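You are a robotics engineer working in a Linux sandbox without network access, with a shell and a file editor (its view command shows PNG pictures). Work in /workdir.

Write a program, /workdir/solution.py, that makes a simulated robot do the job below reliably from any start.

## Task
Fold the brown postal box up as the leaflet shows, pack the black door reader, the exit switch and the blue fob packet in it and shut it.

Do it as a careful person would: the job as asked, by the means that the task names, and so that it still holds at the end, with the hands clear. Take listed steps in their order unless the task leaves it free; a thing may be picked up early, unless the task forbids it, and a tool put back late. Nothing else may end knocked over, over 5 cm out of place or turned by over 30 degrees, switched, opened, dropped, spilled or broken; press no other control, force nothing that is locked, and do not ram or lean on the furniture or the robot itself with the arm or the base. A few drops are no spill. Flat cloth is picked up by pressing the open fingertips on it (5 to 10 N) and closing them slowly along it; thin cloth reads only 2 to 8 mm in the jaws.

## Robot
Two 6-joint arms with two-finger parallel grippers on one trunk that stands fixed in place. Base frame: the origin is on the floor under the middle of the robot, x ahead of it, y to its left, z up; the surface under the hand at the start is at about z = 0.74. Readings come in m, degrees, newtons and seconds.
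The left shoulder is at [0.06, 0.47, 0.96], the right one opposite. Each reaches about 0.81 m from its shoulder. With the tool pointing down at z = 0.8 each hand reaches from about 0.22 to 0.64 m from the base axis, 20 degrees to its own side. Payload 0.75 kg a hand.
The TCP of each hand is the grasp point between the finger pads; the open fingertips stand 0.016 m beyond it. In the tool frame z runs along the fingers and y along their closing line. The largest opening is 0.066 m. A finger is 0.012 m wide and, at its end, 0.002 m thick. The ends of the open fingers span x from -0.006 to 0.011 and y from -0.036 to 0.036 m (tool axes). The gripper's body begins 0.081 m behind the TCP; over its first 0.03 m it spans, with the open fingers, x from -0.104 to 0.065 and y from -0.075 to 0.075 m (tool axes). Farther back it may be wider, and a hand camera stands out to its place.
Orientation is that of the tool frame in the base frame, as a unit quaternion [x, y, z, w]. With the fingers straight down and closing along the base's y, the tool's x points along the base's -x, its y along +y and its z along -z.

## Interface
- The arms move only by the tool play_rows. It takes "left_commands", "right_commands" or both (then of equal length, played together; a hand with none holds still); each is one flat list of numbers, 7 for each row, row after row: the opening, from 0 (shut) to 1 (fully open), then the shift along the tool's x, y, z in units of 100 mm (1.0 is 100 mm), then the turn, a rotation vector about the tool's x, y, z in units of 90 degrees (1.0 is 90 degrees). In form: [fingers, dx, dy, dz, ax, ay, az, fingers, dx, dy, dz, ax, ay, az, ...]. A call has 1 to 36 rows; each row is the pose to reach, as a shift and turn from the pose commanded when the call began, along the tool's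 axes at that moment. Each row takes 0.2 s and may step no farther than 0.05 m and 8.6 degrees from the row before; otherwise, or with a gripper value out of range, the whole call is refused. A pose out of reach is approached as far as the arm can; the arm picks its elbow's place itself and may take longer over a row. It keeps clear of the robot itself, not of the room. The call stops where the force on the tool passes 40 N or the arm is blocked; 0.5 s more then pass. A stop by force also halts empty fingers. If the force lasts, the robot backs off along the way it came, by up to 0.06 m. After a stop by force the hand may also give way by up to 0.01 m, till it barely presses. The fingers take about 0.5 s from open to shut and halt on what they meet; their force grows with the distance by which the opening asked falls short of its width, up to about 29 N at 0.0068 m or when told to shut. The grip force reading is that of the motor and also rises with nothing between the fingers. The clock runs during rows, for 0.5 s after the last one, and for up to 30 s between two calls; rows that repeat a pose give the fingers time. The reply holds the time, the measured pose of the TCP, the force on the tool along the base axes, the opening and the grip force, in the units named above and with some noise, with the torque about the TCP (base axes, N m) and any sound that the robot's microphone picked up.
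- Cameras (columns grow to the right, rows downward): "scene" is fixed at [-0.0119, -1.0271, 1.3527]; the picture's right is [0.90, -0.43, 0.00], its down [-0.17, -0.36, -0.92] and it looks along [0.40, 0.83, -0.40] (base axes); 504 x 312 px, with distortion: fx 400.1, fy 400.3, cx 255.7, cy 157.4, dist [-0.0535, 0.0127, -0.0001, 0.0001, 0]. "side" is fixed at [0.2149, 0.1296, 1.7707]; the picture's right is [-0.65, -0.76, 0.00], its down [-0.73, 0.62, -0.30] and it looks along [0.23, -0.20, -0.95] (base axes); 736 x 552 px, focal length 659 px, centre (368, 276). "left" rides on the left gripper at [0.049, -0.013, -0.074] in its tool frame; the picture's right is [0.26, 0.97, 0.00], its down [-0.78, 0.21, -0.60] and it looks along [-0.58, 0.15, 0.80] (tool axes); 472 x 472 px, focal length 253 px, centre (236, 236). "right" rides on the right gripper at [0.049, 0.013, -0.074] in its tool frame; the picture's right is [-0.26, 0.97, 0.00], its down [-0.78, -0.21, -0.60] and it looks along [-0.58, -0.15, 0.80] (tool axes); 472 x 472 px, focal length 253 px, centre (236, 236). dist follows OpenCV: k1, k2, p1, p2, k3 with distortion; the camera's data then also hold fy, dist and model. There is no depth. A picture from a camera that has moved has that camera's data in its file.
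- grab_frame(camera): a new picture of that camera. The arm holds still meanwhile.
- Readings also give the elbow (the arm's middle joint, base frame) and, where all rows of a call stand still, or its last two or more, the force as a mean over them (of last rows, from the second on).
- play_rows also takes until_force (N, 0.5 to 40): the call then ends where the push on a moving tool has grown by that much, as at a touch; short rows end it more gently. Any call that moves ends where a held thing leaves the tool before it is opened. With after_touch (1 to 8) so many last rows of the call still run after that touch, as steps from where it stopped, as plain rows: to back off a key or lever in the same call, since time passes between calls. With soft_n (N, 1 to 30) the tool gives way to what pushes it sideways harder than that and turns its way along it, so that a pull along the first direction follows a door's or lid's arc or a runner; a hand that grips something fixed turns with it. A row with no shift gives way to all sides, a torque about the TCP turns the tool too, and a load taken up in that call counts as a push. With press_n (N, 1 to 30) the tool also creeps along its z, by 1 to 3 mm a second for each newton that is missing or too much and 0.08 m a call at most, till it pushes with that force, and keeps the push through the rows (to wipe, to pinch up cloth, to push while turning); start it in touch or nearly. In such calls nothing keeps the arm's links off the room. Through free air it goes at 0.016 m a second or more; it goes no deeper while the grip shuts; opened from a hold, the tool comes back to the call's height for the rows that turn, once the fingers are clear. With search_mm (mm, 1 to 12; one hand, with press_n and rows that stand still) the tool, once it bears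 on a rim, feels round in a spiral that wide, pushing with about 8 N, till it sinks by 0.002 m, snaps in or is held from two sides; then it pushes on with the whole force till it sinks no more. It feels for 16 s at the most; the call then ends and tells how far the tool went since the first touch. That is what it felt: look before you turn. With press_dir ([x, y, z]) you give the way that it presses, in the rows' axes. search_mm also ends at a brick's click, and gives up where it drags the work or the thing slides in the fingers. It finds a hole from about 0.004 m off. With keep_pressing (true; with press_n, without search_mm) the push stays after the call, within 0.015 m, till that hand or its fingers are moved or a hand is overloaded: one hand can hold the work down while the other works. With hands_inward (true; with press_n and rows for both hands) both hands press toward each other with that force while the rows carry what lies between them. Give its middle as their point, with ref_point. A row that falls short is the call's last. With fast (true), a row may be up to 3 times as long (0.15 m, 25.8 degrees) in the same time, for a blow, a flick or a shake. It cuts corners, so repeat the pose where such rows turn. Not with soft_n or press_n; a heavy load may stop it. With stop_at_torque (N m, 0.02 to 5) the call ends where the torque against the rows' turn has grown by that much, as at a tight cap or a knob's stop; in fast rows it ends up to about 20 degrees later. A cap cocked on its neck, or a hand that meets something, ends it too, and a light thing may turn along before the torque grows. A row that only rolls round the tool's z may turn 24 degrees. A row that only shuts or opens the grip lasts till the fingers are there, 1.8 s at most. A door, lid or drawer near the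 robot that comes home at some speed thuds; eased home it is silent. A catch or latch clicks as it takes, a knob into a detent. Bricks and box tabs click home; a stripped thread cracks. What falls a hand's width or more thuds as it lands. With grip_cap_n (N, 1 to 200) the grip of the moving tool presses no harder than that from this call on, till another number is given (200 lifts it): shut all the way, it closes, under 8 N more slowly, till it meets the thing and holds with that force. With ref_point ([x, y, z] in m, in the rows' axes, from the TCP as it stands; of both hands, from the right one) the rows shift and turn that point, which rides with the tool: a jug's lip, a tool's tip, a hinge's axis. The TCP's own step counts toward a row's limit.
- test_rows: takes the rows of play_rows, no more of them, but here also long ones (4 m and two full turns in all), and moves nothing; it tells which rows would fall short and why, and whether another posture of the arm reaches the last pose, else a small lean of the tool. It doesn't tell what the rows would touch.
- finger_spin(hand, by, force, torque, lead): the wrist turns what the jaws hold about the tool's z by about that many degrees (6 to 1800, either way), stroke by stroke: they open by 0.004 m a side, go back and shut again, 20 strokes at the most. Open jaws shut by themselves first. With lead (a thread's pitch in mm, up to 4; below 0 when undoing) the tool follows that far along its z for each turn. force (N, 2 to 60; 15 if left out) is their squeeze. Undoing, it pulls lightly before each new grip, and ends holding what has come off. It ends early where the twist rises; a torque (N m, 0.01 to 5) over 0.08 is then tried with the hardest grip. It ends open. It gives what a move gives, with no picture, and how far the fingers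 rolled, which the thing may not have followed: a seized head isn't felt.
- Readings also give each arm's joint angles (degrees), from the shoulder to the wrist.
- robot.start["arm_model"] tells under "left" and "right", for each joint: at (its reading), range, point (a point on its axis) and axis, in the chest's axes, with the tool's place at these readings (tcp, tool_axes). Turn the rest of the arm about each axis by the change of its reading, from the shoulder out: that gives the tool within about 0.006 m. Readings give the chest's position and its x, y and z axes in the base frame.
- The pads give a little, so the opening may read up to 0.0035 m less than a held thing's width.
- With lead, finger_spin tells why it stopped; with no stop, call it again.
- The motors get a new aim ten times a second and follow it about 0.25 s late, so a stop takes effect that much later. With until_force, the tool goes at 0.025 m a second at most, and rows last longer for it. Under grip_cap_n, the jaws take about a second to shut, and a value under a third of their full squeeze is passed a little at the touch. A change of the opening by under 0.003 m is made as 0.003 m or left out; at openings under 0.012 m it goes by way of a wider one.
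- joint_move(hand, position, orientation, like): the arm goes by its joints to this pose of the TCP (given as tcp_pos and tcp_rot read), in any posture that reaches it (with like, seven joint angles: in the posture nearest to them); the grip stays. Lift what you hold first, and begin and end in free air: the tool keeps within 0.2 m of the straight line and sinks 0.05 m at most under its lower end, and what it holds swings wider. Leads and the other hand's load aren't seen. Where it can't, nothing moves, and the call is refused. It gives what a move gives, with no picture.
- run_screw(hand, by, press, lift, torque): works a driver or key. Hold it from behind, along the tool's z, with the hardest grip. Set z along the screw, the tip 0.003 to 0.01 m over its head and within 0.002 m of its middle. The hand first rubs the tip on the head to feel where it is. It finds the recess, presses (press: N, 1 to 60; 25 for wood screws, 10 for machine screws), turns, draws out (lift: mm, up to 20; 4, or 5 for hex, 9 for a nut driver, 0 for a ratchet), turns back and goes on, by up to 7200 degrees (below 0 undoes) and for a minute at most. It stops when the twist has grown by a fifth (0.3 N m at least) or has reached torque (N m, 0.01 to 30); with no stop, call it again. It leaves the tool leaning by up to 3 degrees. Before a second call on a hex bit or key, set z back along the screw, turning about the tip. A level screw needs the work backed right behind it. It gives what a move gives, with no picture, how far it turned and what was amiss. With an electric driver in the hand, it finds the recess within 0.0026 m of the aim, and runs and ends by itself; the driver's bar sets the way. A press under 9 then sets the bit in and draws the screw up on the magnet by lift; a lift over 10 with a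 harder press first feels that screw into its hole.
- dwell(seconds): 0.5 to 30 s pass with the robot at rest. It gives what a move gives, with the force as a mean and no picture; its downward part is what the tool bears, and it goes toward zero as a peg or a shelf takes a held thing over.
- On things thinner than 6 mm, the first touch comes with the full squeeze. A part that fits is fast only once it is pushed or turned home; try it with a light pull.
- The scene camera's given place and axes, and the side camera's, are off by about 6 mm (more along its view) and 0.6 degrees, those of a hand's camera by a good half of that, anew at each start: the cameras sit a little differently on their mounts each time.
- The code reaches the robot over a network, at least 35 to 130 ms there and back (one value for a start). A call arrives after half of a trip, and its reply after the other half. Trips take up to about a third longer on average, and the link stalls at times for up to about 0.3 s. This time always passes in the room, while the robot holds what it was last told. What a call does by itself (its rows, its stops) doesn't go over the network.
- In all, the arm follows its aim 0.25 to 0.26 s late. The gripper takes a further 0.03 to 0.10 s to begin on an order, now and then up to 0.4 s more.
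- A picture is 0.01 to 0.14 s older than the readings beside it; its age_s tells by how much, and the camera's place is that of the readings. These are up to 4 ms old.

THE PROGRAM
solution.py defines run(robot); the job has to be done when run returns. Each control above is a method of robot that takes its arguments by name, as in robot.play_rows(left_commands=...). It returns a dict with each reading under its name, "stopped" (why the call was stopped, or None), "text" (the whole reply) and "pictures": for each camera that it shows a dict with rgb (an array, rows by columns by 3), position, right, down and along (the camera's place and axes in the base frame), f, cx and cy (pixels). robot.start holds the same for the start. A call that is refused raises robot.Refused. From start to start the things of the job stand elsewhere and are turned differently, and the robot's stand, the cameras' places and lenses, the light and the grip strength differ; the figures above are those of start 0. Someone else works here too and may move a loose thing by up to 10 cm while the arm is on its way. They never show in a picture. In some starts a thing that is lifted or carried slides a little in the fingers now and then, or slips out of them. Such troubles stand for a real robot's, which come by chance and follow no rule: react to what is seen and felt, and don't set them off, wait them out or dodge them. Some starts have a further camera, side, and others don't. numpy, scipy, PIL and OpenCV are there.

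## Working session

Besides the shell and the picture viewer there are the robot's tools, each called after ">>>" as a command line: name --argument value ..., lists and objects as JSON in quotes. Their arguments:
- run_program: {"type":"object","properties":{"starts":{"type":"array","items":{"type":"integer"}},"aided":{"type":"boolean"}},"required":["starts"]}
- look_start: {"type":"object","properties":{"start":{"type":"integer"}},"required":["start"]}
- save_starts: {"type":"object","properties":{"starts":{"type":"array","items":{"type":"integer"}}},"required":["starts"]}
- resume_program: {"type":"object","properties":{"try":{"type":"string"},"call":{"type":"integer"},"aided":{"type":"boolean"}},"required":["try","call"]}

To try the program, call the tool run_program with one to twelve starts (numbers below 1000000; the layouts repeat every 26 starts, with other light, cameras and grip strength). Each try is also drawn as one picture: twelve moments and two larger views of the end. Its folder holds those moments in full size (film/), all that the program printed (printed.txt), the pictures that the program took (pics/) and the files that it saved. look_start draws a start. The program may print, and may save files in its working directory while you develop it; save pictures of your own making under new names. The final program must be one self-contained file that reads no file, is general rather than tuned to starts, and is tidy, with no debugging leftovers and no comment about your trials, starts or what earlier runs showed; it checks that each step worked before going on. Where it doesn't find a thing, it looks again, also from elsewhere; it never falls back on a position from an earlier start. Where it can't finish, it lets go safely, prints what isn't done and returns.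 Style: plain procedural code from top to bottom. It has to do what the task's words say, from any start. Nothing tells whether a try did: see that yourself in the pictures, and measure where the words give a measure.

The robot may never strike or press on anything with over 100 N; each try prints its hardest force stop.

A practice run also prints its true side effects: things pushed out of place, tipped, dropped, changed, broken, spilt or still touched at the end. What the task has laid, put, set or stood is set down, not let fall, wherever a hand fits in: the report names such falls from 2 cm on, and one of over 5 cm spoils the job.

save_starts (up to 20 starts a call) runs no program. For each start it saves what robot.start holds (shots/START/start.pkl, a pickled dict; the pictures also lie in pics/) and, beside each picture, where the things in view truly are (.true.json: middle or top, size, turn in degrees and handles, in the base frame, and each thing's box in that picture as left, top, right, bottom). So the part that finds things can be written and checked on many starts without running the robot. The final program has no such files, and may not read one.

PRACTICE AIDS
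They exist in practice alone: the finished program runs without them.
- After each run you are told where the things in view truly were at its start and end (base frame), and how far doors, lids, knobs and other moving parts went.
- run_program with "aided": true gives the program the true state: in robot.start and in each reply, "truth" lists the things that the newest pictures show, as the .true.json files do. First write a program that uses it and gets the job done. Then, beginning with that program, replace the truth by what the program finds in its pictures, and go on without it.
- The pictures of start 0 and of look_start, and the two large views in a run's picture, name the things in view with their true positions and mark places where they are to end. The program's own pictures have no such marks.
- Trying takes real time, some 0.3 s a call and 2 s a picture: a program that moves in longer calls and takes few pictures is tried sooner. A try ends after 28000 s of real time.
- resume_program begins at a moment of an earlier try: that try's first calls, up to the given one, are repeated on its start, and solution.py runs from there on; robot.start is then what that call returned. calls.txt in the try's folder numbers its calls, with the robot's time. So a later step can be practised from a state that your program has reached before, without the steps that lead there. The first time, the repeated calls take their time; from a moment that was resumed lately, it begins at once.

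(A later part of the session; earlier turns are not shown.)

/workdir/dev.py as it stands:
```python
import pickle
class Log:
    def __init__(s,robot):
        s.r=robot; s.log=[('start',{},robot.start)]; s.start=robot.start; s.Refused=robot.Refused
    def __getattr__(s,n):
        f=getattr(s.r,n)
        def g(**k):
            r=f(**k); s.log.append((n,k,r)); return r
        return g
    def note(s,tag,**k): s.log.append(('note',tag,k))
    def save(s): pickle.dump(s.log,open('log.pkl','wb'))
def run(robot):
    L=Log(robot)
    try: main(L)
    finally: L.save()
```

```bash
cd /workdir; cat src/a_base.py src/b_arm.py src/c_move.py
```

```text
import re
from types import SimpleNamespace

import cv2
import numpy as np
from scipy.spatial.transform import Rotation

HANDS = ('left', 'right')
JOINTS = [0, 1, 3, 4, 5, 6]
DOWN = np.diag([-1.0, 1.0, -1.0])
MM = 0.001
TABLE = 0.74
CARD = 3 * MM
JAWS = 0.066

job = SimpleNamespace(carrying=False)
arms = {}


class Trouble(Exception):
    """A step of the job could not be done."""


# ---------------------------------------------------------------- geometry

def turn(vector):
    return cv2.Rodrigues(np.array(vector, float))[0]


def rotvec(R):
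    return Rotation.from_matrix(R).as_rotvec()


def rot(axis, degrees):
    return turn(np.eye(3)['xyz'.index(axis)] * np.radians(degrees))


def frame(p=(0, 0, 0), R=np.eye(3)):
    T = np.eye(4)
    T[:3, :3], T[:3, 3] = R, p
    return T


def inv(T):
    return frame(-T[:3, :3].T @ T[:3, 3], T[:3, :3].T)


def apply(T, points):
    return np.asarray(points, float) @ T[:3, :3].T + T[:3, 3]


def nudge(twist):
    return frame(twist[:3], turn(twist[3:]))


def twist_of(T):
    return np.r_[T[:3, 3], rotvec(T[:3, :3])]


def hinge(point, axis, radians):
    R = turn(np.asarray(axis, float) * radians)
    return frame(point - R @ point, R)


def blend(A, B, share):
    R = A[:3, :3] @ turn(share * rotvec(A[:3, :3].T @ B[:3, :3]))
    return frame(A[:3, 3] + share * (B[:3, 3] - A[:3, 3]), R)


def unit(v):
    v = np.asarray(v, float)
    return v / np.linalg.norm(v, axis=-1, keepdims=True)


def squared_up(R):
    u, _, v = np.linalg.svd(R)
    return u @ v


def cross(a, b):
    return a[..., [1, 2, 0]] * b[..., [2, 0, 1]] - a[..., [2, 0, 1]] * b[..., [1, 2, 0]]


# ---------------------------------------------------------------- arms

def set_up_arms(start):
    for hand in HANDS:
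        model, chest = start['arm_model'][hand], np.array(start['chest position'])
        arms[hand] = SimpleNamespace(
            at=np.radians(model['at'])[JOINTS], limits=np.radians(model['range'])[JOINTS],
            points=np.array(model['point'])[JOINTS] + chest, axes=unit(np.array(model['axis'])[JOINTS]),
            tool=frame(model['tcp'] + chest, squared_up(np.transpose(model['tool_axes']))),
            offsets=np.zeros(6), mount=np.zeros(6), grip=start[hand + '_grip_width'] / JAWS, bias=np.zeros(6),
            astray=False)
    take_readings(start)
    for arm in arms.values():
        aim_at_reading(arm)


def forward(arm, q):
    """Tool pose and Jacobian at these joint angles."""
    T, points, axes = np.eye(4), np.empty((6, 3)), np.empty((6, 3))
    for j in range(6):
        points[j], axes[j] = apply(T, arm.points[j]), T[:3, :3] @ arm.axes[j]
        T = T @ hinge(arm.points[j], arm.axes[j], q[j] - arm.at[j])
    T = T @ arm.tool
    return T, np.vstack([cross(axes, T[:3, 3] - points).T, axes.T])


def solve(arm, T, q):
    """Joint angles near q that give the pose T, and the error that is left."""
    for _ in range(25):
        reached, J = forward(arm, q)
        error = np.r_[T[:3, 3] - reached[:3, 3], rotvec(T[:3, :3] @ reached[:3, :3].T)]
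        if np.abs(error).max() < 2e-5:
            break
        step = np.linalg.solve(J.T @ J + 1e-6 * np.eye(6), J.T @ error)
        q = q + step * min(1, 0.4 / np.abs(step).max())
    return q, np.abs(error).max()


def take_readings(reply):
    job.reply = reply
    for hand, arm in arms.items():
        arm.read = frame(reply[hand + '_tcp_pos'], Rotation.from_quat(reply[hand + '_tcp_rot']).as_matrix())
        arm.q = np.radians(reply[hand + '_joint angles'])[JOINTS]
        reached, J = forward(arm, arm.q)
        arm.q[:3] += np.linalg.solve(J[:3, :3], arm.read[:3, 3] - reached[:3, 3])
        arm.pose = forward(arm, arm.q + arm.offsets)[0]
        arm.width = reply[hand + '_grip_width']
        arm.force = np.array(reply[hand + '_wrist_force'])

DEADBAND = np.radians([0.33, 0.6, 0.35, 0.12, 0.12, 0.12])
STIFFNESS = np.array([62.0, 180.0, 220.0, 60.0, 100.0, 15.0])


def command_for(arm, q, push):
    """The joint command that brings a soft joint with friction to q while the tool pushes with a force."""
    moving = np.abs(q - arm.turned_at) > np.radians(0.08)
    arm.heading = np.where(moving, np.sign(q - arm.turned_at), arm.heading)
    arm.turned_at = np.where(moving, q, arm.turned_at)
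    load = forward(arm, q)[1].T @ push / STIFFNESS if np.any(push) else 0
    return np.clip(q + arm.bias + DEADBAND * arm.heading + load, arm.limits[:, 0] + 0.01, arm.limits[:, 1] - 0.01)


def way(T=None, grip=None, push=None):
    """A waypoint: true tool pose, opening in m and the force to push with. What is left out stays."""
    return SimpleNamespace(T=T, grip=grip, push=None if push is None else np.r_[push, 0, 0, 0][:6])


def plan_rows(paths, step):
    rows = {hand: [] for hand in paths}
    for i in range(max(len(path) for path in paths.values())):
        legs, count = {}, 1
        for hand, path in paths.items():
            arm, goal = arms[hand], path[min(i, len(path) - 1)]
            legs[hand] = [(arm.aim, arm.aim if goal.T is None else goal.T),
                          (arm.grip, arm.grip if goal.grip is None else goal.grip / JAWS),
                          (arm.push, arm.push if goal.push is None else np.array(goal.push, float))]
            change = twist_of(inv(arm.aim) @ legs[hand][0][1])
            count = max(count, np.linalg.norm(change[:3]) / step,
                        np.degrees(np.linalg.norm(change[3:])) / min(6, step * 600),
                        np.linalg.norm(arm.push - legs[hand][2][1]) / 3)
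        count = int(np.ceil(count - 1e-6))
        for hand, (poses, grips, pushes) in legs.items():
            arm = arms[hand]
            for share in np.arange(1, count + 1) / count:
                arm.aim = blend(*poses, share)
                arm.grip = grips[0] + share * (grips[1] - grips[0])
                arm.push = pushes[0] + share * (pushes[1] - pushes[0])
                q, error = solve(arm, arm.aim, arm.aim_q + arm.offsets)
                if error > 1e-3:
                    raise Trouble(f'the {hand} hand cannot reach {arm.aim[:3, 3].round(3)}')
                arm.aim_q = q - arm.offsets
                rows[hand].append((forward(arm, command_for(arm, arm.aim_q, arm.push))[0], arm.grip))
    return rows


def send(rows, **options):
    """Plays rows of (commanded pose, opening), split so that they keep within the limits of a call."""
    fine = {hand: [] for hand in rows}
    last = {hand: arms[hand].sent for hand in rows}
    for i in range(len(next(iter(rows.values())))):
        changes = [twist_of(inv(last[hand]) @ rows[hand][i][0]) for hand in rows]
        count = 1 + int(max(max(np.linalg.norm(c[:3]) / 0.045, np.linalg.norm(c[3:]) / 0.135) for c in changes))
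        for hand in rows:
            T, grip = rows[hand][i]
            fine[hand] += [(blend(last[hand], T, (k + 1) / count), grip) for k in range(count)]
            last[hand] = T
    while next(iter(fine.values())):
        count = min(36, len(next(iter(fine.values()))))
        for hand in fine:
            turns = [np.linalg.norm(twist_of(inv(arms[hand].sent) @ T)[3:]) for T, _ in fine[hand][:count]]
            count = next((k for k, angle in enumerate(turns) if angle > 2), count)
        commands = {}
        for hand in fine:
            flat, back = [], inv(arms[hand].sent)
            for T, grip in fine[hand][:count]:
                change = twist_of(back @ T)
                flat += [np.clip(grip, 0, 1), *change[:3] * 10, *change[3:] / (np.pi / 2)]
            commands[hand + '_commands'] = [float(v) for v in flat]
            arms[hand].sent = T
        take_readings(job.robot.play_rows(**commands, **options))
        for hand, arm in arms.items():
            arm.astray |= f'{hand} hand out of reach' in job.reply['text']
        stop = job.reply['stopped'] or ''
        if 'left the tool' in stop and not job.carrying:
            left = {hand: steps[min(int(re.search(r'row (\d+)', stop)[1]), len(steps) - 1):] for hand, steps in fine.items()}
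            count = len(next(iter(left.values())))
            rows = {hand: left.get(hand, [(arm.sent, arm.grip)] * count) for hand, arm in arms.items()}
            for arm in arms.values():
                arm.sent = arm.read
            return send(rows, **options)
        if stop:
            for arm in arms.values():
                aim_at_reading(arm)
            return
        fine = {hand: steps[count:] for hand, steps in fine.items()}


def aim_at_reading(arm):
    arm.sent, arm.aim, arm.aim_q, arm.turned_at = arm.read, arm.pose, arm.q.copy(), arm.q.copy()
    arm.heading, arm.push = np.zeros(6), np.zeros(6)


def reset_command(hand):
    """In free air: sets the arm's command anew, after the robot has cut one short."""
    arm, T = arms[hand], arms[hand].read
    take_readings(job.robot.joint_move(hand=hand, position=T[:3, 3].tolist(), like=job.reply[hand + '_joint angles'],
                                       orientation=Rotation.from_matrix(T[:3, :3]).as_quat().tolist()))
    aim_at_reading(arm)
    arm.sent, arm.astray, arm.bias = T, False, np.zeros(6)


def move(step=0.03, rest=0, options=None, **paths):
    """Moves one hand or both through their waypoints, in step."""
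    paths = {hand: path if isinstance(path, list) else [path] for hand, path in paths.items()}
    rows = plan_rows(paths, step)
    send({hand: steps + steps[-1:] * rest for hand, steps in rows.items()}, **(options or {}))


def miss(hand):
    arm = arms[hand]
    return np.r_[arm.aim[:3, 3] - arm.pose[:3, 3], rotvec(arm.aim[:3, :3] @ arm.pose[:3, :3].T)]


def learn(hand, gain=0.7, free=()):
    """Takes the hand's miss into its joint bias, except along the directions left free."""
    arm, error = arms[hand], miss(hand)
    for direction in free:
        error[:3] -= unit(direction) * (error[:3] @ unit(direction))
    J = forward(arm, arm.q + arm.offsets)[1]
    change = np.linalg.solve(J.T @ J + 1e-5 * np.eye(6), J.T @ error)
    arm.bias = np.clip(arm.bias + gain * change, -0.1, 0.1)
    arm.heading = np.where(np.abs(change) > np.radians(0.1), np.sign(change), arm.heading)
    return np.linalg.norm(error[:3]) + 0.03 * np.linalg.norm(error[3:])


def settle(*hands, within=1.3 * MM, tries=4, free=()):
    """Corrects the command until the hands stand where they are meant to."""
    for _ in range(tries):
        off = []
        for hand in hands:
            arm = arms[hand]
            before = arm.bias, arm.heading
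            if learn(hand, free=free) > within:
                off.append(hand)
            else:
                arm.bias, arm.heading = before
        if not off:
            return True
        move(**{hand: way() for hand in off})
    return False
```

```bash
cd /workdir; cat src/d_see.py src/e_blank.py src/f_panels.py src/dev.py
```

```text
# ---------------------------------------------------------------- cameras

def camera_pose(picture):
    return frame(picture['position'], squared_up(np.transpose([picture['right'], picture['down'], picture['along']])))


def shot_of(picture, hand=None):
    """A picture together with what is needed to tell where its camera truly was."""
    shot = SimpleNamespace(rgb=picture['rgb'].astype(np.float32), hand=hand, given=camera_pose(picture),
                           f=picture['f'], centre=np.array([picture['cx'], picture['cy']]),
                           dist=picture.get('dist', np.zeros(5)))
    if hand:
        arm = arms[hand]
        shot.q, shot.width = arm.q.copy(), arm.width
        shot.on_tool = inv(forward(arm, arm.q)[0]) @ shot.given
    return shot


def look(camera):
    picture = job.robot.grab_frame(camera=camera)['pictures'][camera]
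    return shot_of(picture, camera if camera in HANDS else None)


def camera_of(shot):
    if not shot.hand:
        return shot.given
    arm = arms[shot.hand]
    return forward(arm, shot.q + arm.offsets)[0] @ shot.on_tool @ nudge(arm.mount)


def pixels(shot, points):
    """Pixel places of points given in the camera's axes."""
    flat = points[..., :2] / np.maximum(points[..., 2:], 1e-3)
    r2 = np.minimum((flat ** 2).sum(-1, keepdims=True), 2)
    return shot.centre + shot.f * flat * (1 + shot.dist[0] * r2 + shot.dist[1] * r2 ** 2)


def sample(image, places):
    """The image's values at these pixel places; NaN outside it."""
    flat = (places - 0.5).astype(np.float32).reshape(-1, 2)
    grid = np.vstack([flat, np.zeros((-len(flat) % 512 + 512, 2), np.float32)]).reshape(-1, 512, 2)
    values = cv2.remap(image, grid[..., 0], grid[..., 1], cv2.INTER_LINEAR, borderValue=(np.nan,) * 4)
    return values.reshape(-1, *image.shape[2:])[:len(flat)].reshape(places.shape[:-1] + image.shape[2:])


def edge_normals(shot, points, along, outward):
    """Pixel places of edge points and the edges' outward normals in the picture."""
    at = pixels(shot, points)
    tangent = pixels(shot, points + along * 1e-3) - at
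    normal = unit(tangent[:, ::-1] * [1, -1] + 1e-9)
    sign = np.sign(((pixels(shot, points + outward * 1e-3) - at) * normal).sum(1))
    return at, normal * np.where(sign < 0, -1, 1)[:, None]


def find_steps(image, at, normal, reach):
    """Along each normal, the offset at which the image falls most, and by how much."""
    steps = np.arange(-reach - 1.5, reach + 1.6, 0.5)
    values = sample(image, at[:, None] + steps[None, :, None] * normal[:, None])
    fall, steps = np.nan_to_num(values[:, :-4] - values[:, 4:]), steps[2:-2]
    best = 1 + np.argmax((fall * (1 - 0.3 * np.abs(steps) / reach))[:, 1:-1], 1)
    a, b, c = (fall[np.arange(len(best)), best + k] for k in (-1, 0, 1))
    offset = steps[best] + 0.5 * np.clip(0.5 * (a - c) / np.minimum(a - 2 * b + c, -1e-9), -1, 1)
    return offset, np.where((a > 0) & (c > 0), b, 0)


def pixel_rates(shot, points, normal):
    """How far edge points move along their normals in the picture when they shift in the camera's axes."""
    depth = points[:, 2:]
    return shot.f / depth * np.c_[normal, -(normal * points[:, :2]).sum(1) / depth[:, 0]]


def robust_step(J, offset, prior, pull, scale):
    """Least squares that discounts outliers; gives the step and the weights."""
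    step = np.zeros(J.shape[1])
    for share in (4, 2, 1.5, 1, 1, 1):
        weight = 1 / (1 + ((offset - J @ step) / (scale * share)) ** 2) ** 2
        step = np.linalg.solve((J.T * weight) @ J / scale ** 2 + prior, (J.T * weight) @ offset / scale ** 2 + pull)
    return step, weight


def fit_camera(shot, image, camera, edges, reaches, least, spread):
    """Fits the camera's pose to model edges. Gives the pose, its information matrix and the points that fit."""
    first, prior = camera, np.diag(1 / np.square(spread))
    for reach in reaches:
        points, along, outward = edges(camera, reach)
        back = inv(camera)
        points, along, outward = apply(back, points), along @ back[:3, :3].T, outward @ back[:3, :3].T
        at, normal = edge_normals(shot, points, along, outward)
        offset, strength = find_steps(image, at, normal, reach)
        seen = (strength > least) & (points[:, 2] > 0.03)
        rates = pixel_rates(shot, points[seen], normal[seen])
        J = -np.c_[rates, cross(points[seen], rates)]
        scale = 0.5 + reach / 8
        step, weight = robust_step(J, offset[seen], prior, prior @ twist_of(inv(camera) @ first), scale)
        camera = camera @ nudge(step)
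    return camera, (J.T * weight) @ J / scale ** 2, int((weight > 0.3).sum())


def finger_edges(width):
    near, far = np.array([8.1, 0.8, 18.4]) * MM, np.array([-1.9, 0.45, 17.4]) * MM
    lines = [(near, near + np.array([5.3, 10.5, -25]) * MM, [1, 0.3, 0.6], np.linspace(0.1, 1, 10)),
             (near, far, [0, -1, 1], np.linspace(0.25, 0.75, 6)),
             (far, far + np.array([-8.8, 2.3, -25]) * MM, [0, -1, 0], np.linspace(0.1, 1, 10))]
    rows = [((a + (b - a) * share + [0, width / 2, 0]) * mirror, unit(b - a) * mirror, unit(out) * mirror)
            for mirror in np.array([[1, 1, 1], [1, -1, 1]]) for a, b, out, shares in lines for share in shares]
    return [np.array(column) for column in zip(*rows)]


def brightness(shot):
    return cv2.GaussianBlur(shot.rgb.max(2), (0, 0), 0.7)


def sight_fingers(shot):
    """Where the camera sits on the tool, by the open fingertips in its picture."""
    light = brightness(shot)
    image = -np.minimum(light / np.percentile(light, 80), 0.9)
    edges = finger_edges(shot.width)
    camera, information, count = fit_camera(
        shot, image, shot.on_tool @ nudge(arms[shot.hand].mount), lambda camera, reach: edges,
        (20, 12, 6, 3, 2), 0.12, [0.004] * 3 + [0.007] * 3)
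    return twist_of(inv(shot.on_tool) @ camera), information, count


# ---------------------------------------------------------------- the flat blank

OUTLINE = [(0, 183), (33, 183), (35, 186), (65, 186), (67, 183), (86, 183), (88.5, 136), (88.5, 129.5), (92.5, 129.5),
           (92.5, 138.5), (127, 138.5), (138, 118), (138, 78.5), (139.5, 78.5), (139.5, -78.5), (138, -78.5),
           (138, -113), (127, -133.5), (90, -133.5), (90, -136), (98, -139), (110, -150), (120, -165), (127.5, -180),
           (127.5, -260.5), (88, -275), (88, -282.5), (82, -283), (71, -322), (0, -322)]
SLOT = [(69, 72.5), (69, 78), (31.5, 78), (31.5, 72.5), (69, 72.5)]


def points_along(corners, spacing=4.0):
    """Points along the longer sides of a clockwise polygon (mm), with their directions and outward normals."""
    rows = []
    for a, b in zip(np.array(corners[:-1], float), np.array(corners[1:], float)):
        length, (dx, dy) = np.linalg.norm(b - a), unit(b - a)
        if length > 10:
            for s in np.linspace(4, length - 4, int(length / spacing)):
                rows.append(((a[0] + dx * s) * MM, (a[1] + dy * s) * MM, 0, dx, dy, 0, -dy, dx, 0))
    return np.array(rows).reshape(-1, 3, 3)


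def blank_edges(camera, reach):
    rows = points_along(OUTLINE)
    if reach < 8:
        rows = np.vstack([rows, points_along(SLOT)])
    points, along, outward = np.vstack([rows, rows * [-1, 1, 1]]).transpose(1, 0, 2)
    points[:, 2] = np.where(((camera[:3, 3] - points) * outward).sum(1) > 0, 0, CARD)
    return points, along, outward


def brownness(shot):
    """High on card, low on the table's top, NaN on the robot's dark parts."""
    light = brightness(shot)
    level = np.percentile(light, 80)
    image = cv2.GaussianBlur((shot.rgb[..., 0] - shot.rgb[..., 1]) / level, (0, 0), 0.7)
    image[cv2.dilate((light < 0.4 * level).astype(np.uint8), np.ones((5, 5), np.uint8)) > 0] = np.nan
    return image


def sight_blank(shot, reaches):
    camera, information, count = fit_camera(
        shot, brownness(shot), inv(job.box) @ camera_of(shot), blank_edges, reaches, 0.1,
        np.array([0.001] * 3 + [0.004] * 3) * reaches[0])
    return SimpleNamespace(hand=shot.hand, q=shot.q, on_tool=shot.on_tool, camera=camera,
                           information=information, count=count)


def box_frame(x, y, yaw):
    return frame([x, y, TABLE], turn([0, 0, yaw]))


def place_of(T):
    return np.array([T[0, 3], T[1, 3], np.arctan2(T[1, 0], T[0, 0])])


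def root_of(information, noise):
    """Square root of an information matrix after this much more noise."""
    blurred = np.linalg.solve(np.eye(6) + information @ np.diag(np.square(noise)), information)
    values, vectors = np.linalg.eigh((blurred + blurred.T) / 2)
    return (vectors * np.sqrt(np.maximum(values, 0))).T


def calibrate(sights, fingers, rough):
    """Fits the joints' zero errors, the hand cameras' mounts and the blank's place to all sights of it."""
    roots = [root_of(s.information, [0.6 * MM] * 3 + [0.002] * 3) for s in sights]
    finger_roots = [root_of(information, [0.4 * MM] * 3 + [0.005] * 3) for _, _, information in fingers]
    spread = np.tile([0.02, 0.015, 0.015, 0.04, 0.04, 0.05] + [0.003] * 3 + [0.005] * 3, 2)

    def errors(values):
        job.box = box_frame(*values[24:])
        for hand, part in zip(HANDS, values[:24].reshape(2, 12)):
            arms[hand].offsets, arms[hand].mount = part[:6], part[6:]
        parts = [values[:24] / spread, (values[24:] - rough) / [0.01, 0.01, 0.03]]
        parts += [root @ twist_of(inv(job.box @ s.camera) @ camera_of(s)) for s, root in zip(sights, roots)]
        parts += [root @ (arms[hand].mount - mount) for (hand, mount, _), root in zip(fingers, finger_roots)]
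        return np.concatenate(parts)

    values = np.concatenate([np.r_[arms[hand].offsets, arms[hand].mount] for hand in HANDS] + [place_of(job.box)])
    for _ in range(3):
        error = errors(values)
        J = np.transpose([(errors(values + 1e-6 * e) - error) / 1e-6 for e in np.eye(27)])
        weight = np.r_[np.ones(27), 1 / (1 + (error[27:] / max(3, 3 * np.median(np.abs(error[27:])))) ** 2)]
        values = values - np.linalg.solve((J.T * weight) @ J, (J.T * weight) @ error)
    error = errors(values)
    take_readings(job.reply)
    for arm in arms.values():
        arm.aim = forward(arm, arm.aim_q + arm.offsets)[0]
    return np.sqrt(np.mean(error[27:] ** 2))


# ---------------------------------------------------------------- the box's panels

X, Y, Z = np.eye(3)
CREASES = {  # panel: parent, middle of its crease on the flat blank (mm), direction in which it reaches out
    'near side': ('base', (-91.5, 0), -X), 'far side': ('base', (91.5, 0), X),
    'near front ear': ('near side', (-116.5, 78.5), Y), 'far front ear': ('far side', (116.5, 78.5), Y),
    'near back ear': ('near side', (-116.5, -78.5), -Y), 'far back ear': ('far side', (116.5, -78.5), -Y),
    'front wall': ('base', (0, 81.5), Y), 'wall top': ('front wall', (0, 129), Y),
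    'inner wall': ('wall top', (0, 136), Y), 'back wall': ('base', (0, -81.5), -Y),
    'lid': ('back wall', (0, -130), -Y), 'lid flap': ('lid', (0, -283), -Y),
    'near wing': ('lid', (-87, -208), -X), 'far wing': ('lid', (87, -208), X)}


def folded(panel, angles):
    """Takes a panel's points from the flat blank to where these fold angles (degrees) put them."""
    if panel == 'base':
        return np.eye(4)
    parent, middle, out = CREASES[panel]
    crease = np.array([*middle, 1.5]) * MM
    return folded(parent, angles) @ hinge(crease, cross(out, Z), np.radians(angles.get(panel, 0)))


import pickle, time
np.set_printoptions(precision=1,suppress=True,linewidth=170)
class Log:
    def __init__(s,robot):
        s.r=robot; s.log=[('start',{},robot.start)]; s.start=robot.start; s.Refused=robot.Refused; s.n=globals().get('N0',0)
    def __getattr__(s,n):
        f=getattr(s.r,n)
        def g(**k):
            r=f(**k); s.n+=1; s.log.append((n,k,r)); return r
        return g
    def note(s,tag,**k): s.log.append(('note',tag,k))
    def save(s): pickle.dump(s.log,open('log.pkl','wb'))
def truth(r=None):
    return {t['name'].replace('brown postal box','').strip():t for t in (r or job.reply).get('truth',[])}
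OUT=[]
def say(*a):
    s=' '.join(str(x) for x in a); OUT.append(f'[{job.robot.n}] '+s)
def mark(tag):
    st=pickle.dumps(({k:v for k,v in vars(job).items() if k not in('robot','reply','shots')},arms))
    job.robot.note('mark',name=tag,n=job.robot.n,state=st); say('MARK',tag)
def restore(robot):
    import base64
    j,a=pickle.loads(base64.b64decode(STATE)); vars(job).update(j); arms.update(a); job.reply=robot.start; job.shots=[]
    for x in arms.values(): x.astray=getattr(x,'astray',False)
def run(robot):
    L=Log(robot); job.robot=L
    try:
        if 'STATE' in globals(): restore(L)
        main(L)
    except Exception:
        import traceback; say(traceback.format_exc()); print('EXC')
    finally:
        L.save(); open('out.txt','w').write('\n'.join(OUT)+'\n')
```

```bash
cd /workdir; cat src/g_moves.py
```

```text
# ---------------------------------------------------------------- moves round the box (mm, in the box's frame)

CORNER = np.array([8.5, 0, 16.6])
WIDE = JAWS / MM


def heading(degrees, lean=0):
    """The tool's axes when its tips lean toward this heading, with the closing line level."""
    return rot('z', degrees) @ rot('y', -lean) @ DOWN


def placed(point, R, finger=0, width=WIDE):
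    """The tool pose that puts one fingertip (1 or -1; 0 for the middle between them) at a point."""
    return job.box @ frame((point - R @ (CORNER + [0, finger * width / 2, 0])) * MM, R)


def reaches(hand, T):
    """Whether the arm reaches a pose with enough of its shoulder's range left to press there."""
    arm = arms[hand]
    wrist = apply(T, [0, 0, -0.2]) - arm.points[1]
    return np.linalg.norm(wrist) < 0.58 + 0.2 * min(wrist[2], 0.06)


def least_lean(hand, pose_for, start=0):
    """The smallest lean from start on at which the hand reaches the pose that pose_for gives for it."""
    return next((lean for lean in range(start, 56, 2) if reaches(hand, pose_for(lean))), 56)


def raised(T, height):
    return frame([0, 0, height * MM]) @ T


def on_panel(panel, point, **angles):
    return apply(folded(panel, {**job.angles, **angles}), np.array(point, float) * MM) / MM


def wrench(T, *loads):
    """The force and torque at the TCP that make up these (point, force) pairs."""
    total = np.zeros(6)
    for point, force in loads:
        force = job.box[:3, :3] @ force
        total += np.r_[force, cross(apply(job.box, point * MM) - T[:3, 3], force)]
    return total


def travel(hand, T, grip=None, height=90):
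    """Lifts the hand clear, carries it over and lowers it to T."""
    arm, level = arms[hand], TABLE + height * MM
    above = [raised(pose, max(0, level - pose[2, 3]) / MM) for pose in (arm.aim, T)]
    if arm.astray:
        move(**{hand: way(above[0])})
        reset_command(hand)
    move(**{hand: [way(above[0]), way(above[1], grip), way(T)]}, step=0.04)


def release(hand, height=40):
    """Takes the push off and lifts the hand."""
    arm = arms[hand]
    move(**{hand: [way(push=[0, 0, 0]), way(raised(arm.aim, 6)), way(raised(arm.aim, height))]}, step=0.012)


def park(hand):
    travel(hand, frame([0.33, 0.33 if hand == 'left' else -0.33, 0.95], DOWN))


def bear_down(hand, push_for, load, force):
    """Presses down until the wrist reads this force; gives the load that had to be asked for."""
    for _ in range(3):
        short = force - arms[hand].force[2]
        if abs(short) < 4:
            break
        load = np.clip(load + 0.7 * short, 2, 32)
        move(**{hand: way(push=push_for(load))})
    return load


def pin(hand, x, y, R, force=20, z=3):
    """Holds the card down with the shut fingers."""
    T = placed(np.array([x, y, z]), R)
    travel(hand, raised(T, 10), 0)
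    settle(hand, within=3 * MM, tries=2)
    move(**{hand: [way(T), way(push=-10 * Z)]}, step=0.005)
    bear_down(hand, lambda load: -load * Z, 10, force)


def wait(seconds):
    take_readings(job.robot.dwell(seconds=seconds))


def spanning(inner, outer, R, finger):
    """The tool pose nearest to the axes R with one fingertip at outer and the other at inner."""
    line = finger * unit(outer - inner)
    axis = cross(R[:, 1], line)
    return placed((inner + outer) / 2, turn(axis * np.arcsin(np.linalg.norm(axis)) / (np.linalg.norm(axis) + 1e-9)) @ R)


def fingertip(hand, finger):
    arm = arms[hand]
    return apply(inv(job.box) @ arm.pose, (CORNER + [0, finger * arm.width / MM / 2, 0]) * MM) / MM


def prise(hand, panel, edge, R, length, top=34, press=30, squeeze=10):
    """Bends a flat flap up: one finger holds the card down while the other grips the flap's edge and lifts it."""
    arm, out = arms[hand], CREASES[panel][2]
    finger, outer = np.sign(R[:, 1] @ out), np.array([*edge, -0.5]) + out * 4.5
    inner = outer - out * WIDE + 3.5 * Z
    T, load = spanning(inner, outer, R, finger), 14
    travel(hand, raised(T, 9), JAWS)
    settle(hand)
    move(**{hand: [way(T), way(push=wrench(T, (inner, -load * Z), (outer, -2 * Z)))]}, step=0.004)
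    load = bear_down(hand, lambda load: wrench(T, (inner, -load * Z), (outer, -2 * Z)), load, 24)
    rp('press', hand, panel)
    move(**{hand: way(grip=0)}, rest=5, options=dict(grip_cap_n=squeeze))
    rp('squeeze', hand, panel)
    first, inner, span = arm.pose, fingertip(hand, -finger), arm.width / MM
    arm.aim, arm.aim_q, arm.turned_at = first, arm.q.copy(), arm.q.copy()

    def stage(degrees):
        angle = np.radians(degrees)
        run, rise = span - length * (1 - np.cos(angle)), length * np.sin(angle) - 3
        tilt, width = np.arctan2(rise, run) + 3 / span, np.hypot(run, rise)
        swing = hinge(inner * MM, cross(out, Z), tilt)
        T = job.box @ swing @ frame(out * (width - span) / 2 * MM) @ inv(job.box) @ first
        lift = min(2.5, 12 * angle) * Z - (2 + 14 * tilt) * out
        return way(T, push=wrench(T, (inner, -load * Z), (inner + out * run + Z * rise, lift)))

    for angles in ([0], [3, 6], [9, 12, 15], np.arange(18, top + 1, 3)):
        load = np.clip(load + 0.6 * (press - arm.force[2]), 8, 32)
        move(**{hand: [stage(angle) for angle in angles]}, step=0.006)
        rp('lifted %.0f' % load, hand, panel)
        if job.reply['stopped'] or arm.width < 0.04:
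            break
    else:
        wait(3)
    move(**{hand: way(push=arm.push / 4)})
    move(**{hand: way(grip=JAWS)}, rest=1, options=dict(grip_cap_n=200))
    release(hand)


def sweep(hand, panel, edge, R, top, end=None):
    """Folds a bent flap over with the pad of one finger and holds it there till the crease has set."""
    arm, out = arms[hand], CREASES[panel][2]
    finger, length = np.sign(R[:, 1] @ out), np.subtract(edge, CREASES[panel][1]) @ out[:2]

    def stage(angle):
        axes = folded(panel, {**job.angles, panel: angle})[:3, :3]
        tip = on_panel(end or panel, [*edge, 0], **{panel: angle}) - 9 * (Z if angle < 90 else axes @ out)
        tip[2] = max(tip[2], 2.5)
        push = axes @ (Z * np.interp(angle, [15, 90], [100, 200]) / length - out * np.interp(angle, [30, 70], [7, 0]))
        return placed(tip, R, finger), job.box[:3, :3] @ push

    start = job.angles[panel]
    T, outward = stage(start)[0], job.box[:3, :3] @ out
    travel(hand, raised(frame(outward * 9 * MM) @ T, 3), JAWS)
    settle(hand, within=2 * MM)
    path = [way(T), way(push=-outward * (7 if start < 45 else 2)), way()]
    path += [way(T, push=push) for T, push in map(stage, np.linspace(start, top, 2 + int((top - start) / 7))[1:])]
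    move(**{hand: path}, step=0.006)
    rp('swept', hand, panel)
    for _ in range(4):
        if top > 135:
            reached = 180 - np.degrees(np.arcsin(min(1, (fingertip(hand, finger)[2] - 1.5) / (length - 11))))
            arm.push = arm.push - np.clip(0.45 * (top - reached), -5, 5) * np.r_[0.3 * outward + Z, 0, 0, 0]
            move(**{hand: way()})
            rp('firm %d' % reached, hand, panel)
        wait(1.5)
    rp('held', hand, panel)
    back = [stage(angle)[0] for angle in np.linspace(top, 0.6 * (top - 22), 6)]
    clear = frame(outward * 10 * MM) @ back[-1]
    move(**{hand: [way(T, push=[0, 0, 0]) for T in back] + [way(clear), way(raised(clear, 40))]}, step=0.012)


def fold_ear(hand, ear, top=161):
    """Takes an ear between the fingers and turns it in about its crease, far enough for the crease to set."""
    side, (x, y), out = CREASES[ear]
    down, way_round = -np.sign(x) * X, np.sign(x * y)
    along = way_round * Y
    on_ear = frame((np.array([x, y, 1.5]) - 13 * down + 38 * out - 2 * along) * MM,
                   np.transpose([along, cross(down, along), down]))

    def stage(angle, tilt=91):
        return job.box @ folded(ear, {side: tilt, ear: angle}) @ on_ear

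    first = stage(job.angles[ear], job.angles[side])
    travel(hand, first @ frame([0, 0, -0.03]), 0.03)
    settle(hand, within=3 * MM, tries=1)
    move(**{hand: [way(first), way(grip=4.5 * MM), way()]}, step=0.008)
    rp('forked', hand, ear, side)
    for part in np.array_split(np.linspace(job.angles[ear], top, 13), 3):
        move(**{hand: [way(stage(angle)) for angle in part]})
        rp('turned', hand, ear, side)
    wait(6)
    rp('held', hand, ear, side)
    back = [stage(angle) for angle in np.linspace(top, 0.62 * (top - 15), 6)]
    move(**{hand: [way(T) for T in back] + [way(grip=0.022), way(), way(back[-1] @ frame([0, 0, -0.04]))]}, step=0.012)


def roll_over(hand):
    """Curls the inner wall down over the ears and pinches it to the front wall, so that its tabs take."""
    N = ('front wall', 'wall top', 'inner wall', 'far side', 'far front ear')

    def stage(y, z, outer, tilt, push):
        R, width = rot('x', -tilt) @ DOWN, min(WIDE, (outer - y) / np.cos(np.radians(tilt)))
        return way(placed(np.array([0, y, z]), R, -1, width) @ frame([0.006, 0, 0]), width * MM,
                   job.box[:3, :3] @ np.r_[0, push])

    def behind(front):
        tip = on_panel('inner wall', [0, 155, 0], **{'front wall': front})
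        return stage(tip[1], tip[2], 200, 30, [-2, 0])

    travel(hand, behind(job.angles['front wall'] - 16).T, JAWS, height=140)
    settle(hand, within=2 * MM, tries=2)
    path = [behind(front) for front in np.linspace(job.angles['front wall'], 88, 5)]
    move(**{hand: path + [stage(66, 63, 105, 30, [-5, -5]), stage(60, 51, 84, 30, [-2, -8])]}, step=0.006)
    rp('bent', hand, *N)
    move(**{hand: stage(60, 44, 83.5, 30, [-2, -7])}, step=0.004)
    rp('creased', hand, *N)
    move(**{hand: [stage(52, 35, 83.5, 20, [-2, -3]), stage(47, 22, 83.5, 8, [-2, -2]), stage(47, 4, 83.5, 0, [0, -1])]}, step=0.005)
    rp('down', hand, *N)
    move(**{hand: [stage(y, 4, 83, 0, [0, -1]) for y in range(50, 74, 3)]})
    move(**{hand: way(grip=0)}, rest=3)
    rp('pinched', hand, *N)
    mark('pinched')
    move(**{hand: [way(push=[0, 0, 0]), way(grip=0.02), way()]})
    rp('open', hand, *N)
    release(hand, 70)


def shift_box(goal):
    """Slides the box by its front wall."""
    grasp = inv(job.box) @ placed(np.array([-5.5, 78, 22]), DOWN)
    travel('left', raised(job.box @ grasp, 40), 0.03)
    move(left=[way(job.box @ grasp), way(grip=0)], rest=3, step=0.015)
    move(left=way(goal @ grasp), step=0.012)
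    settle('left', within=2 * MM, tries=2)
    job.box = goal
    move(left=[way(grip=0.025), way(), way(raised(goal @ grasp, 60))], step=0.02)


def lift_lid(top=52):
    """Lifts the lid by its near wing till the back crease has set, so that a finger fits under it."""
    def stage(angle):
        angles = {'back wall': 0.85 * angle, 'lid': 0.15 * angle, 'near wing': job.angles['near wing'] + 5}
        return placed(on_panel('near wing', [-107, -203, 1.5], **angles) - [0, 5.5, 6], heading(90))

    travel('right', raised(stage(0), 35), 0.026)
    settle('right', within=2 * MM, tries=2)
    move(right=way(stage(0)), step=0.012)
    move(right=way(grip=0), rest=4, options=dict(grip_cap_n=10))
    rp('wing held', 'right', 'back wall', 'lid', 'near wing', 'lid flap')
    move(right=[way(stage(angle)) for angle in np.linspace(4, top, 13)], step=0.012)
    rp('lifted', 'right', 'back wall', 'lid', 'near wing', 'lid flap')
    wait(5)
    move(right=[way(stage(angle)) for angle in np.linspace(top, 22, 6)], step=0.015)
    move(right=[way(grip=0.024), way(), way(raised(stage(22), 45))], options=dict(grip_cap_n=200), step=0.015)


def swing_lid():
    N = ('back wall', 'lid', 'near wing', 'far wing', 'lid flap', 'near back ear')

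    def stage(back, lid, reach, lean):
        tip = on_panel('lid', [-10, -130 - reach, 0], **{'back wall': back, 'lid': lid})
        return way(placed(tip, heading(80, lean), 0, 0))

    start = placed(np.array([-10, -305, 36]), heading(80, 62), 0, 0)
    travel('right', start, 0, height=150)
    move(right=[stage(11, 0, 128, 62)] + [stage(back, 0, 128, 62) for back in range(16, 45, 7)], step=0.012)
    rp('under', 'right', *N)
    move(right=[stage(back, 0.25 * (back - 44), 125, 62) for back in range(48, 91, 7)], step=0.012)
    rp('upright', 'right', *N)
    move(right=[stage(90, lid, 125 - (lid - 12) * 0.5, 62 - (lid - 12) * 0.15) for lid in np.linspace(18, 56, 7)], step=0.012)
    rp('over', 'right', *N)
    mark('over')
    release('left', 30)
    move(left=way(placed(np.array([0, 130, 90]), heading(-90, 30), 0, 0)))
    for lid in (64, 70, 75, 80, 85, 90):
        move(right=stage(90, lid, 100, 54), step=0.008, rest=1)
        rp('lid %d' % lid, 'right', *N)
```

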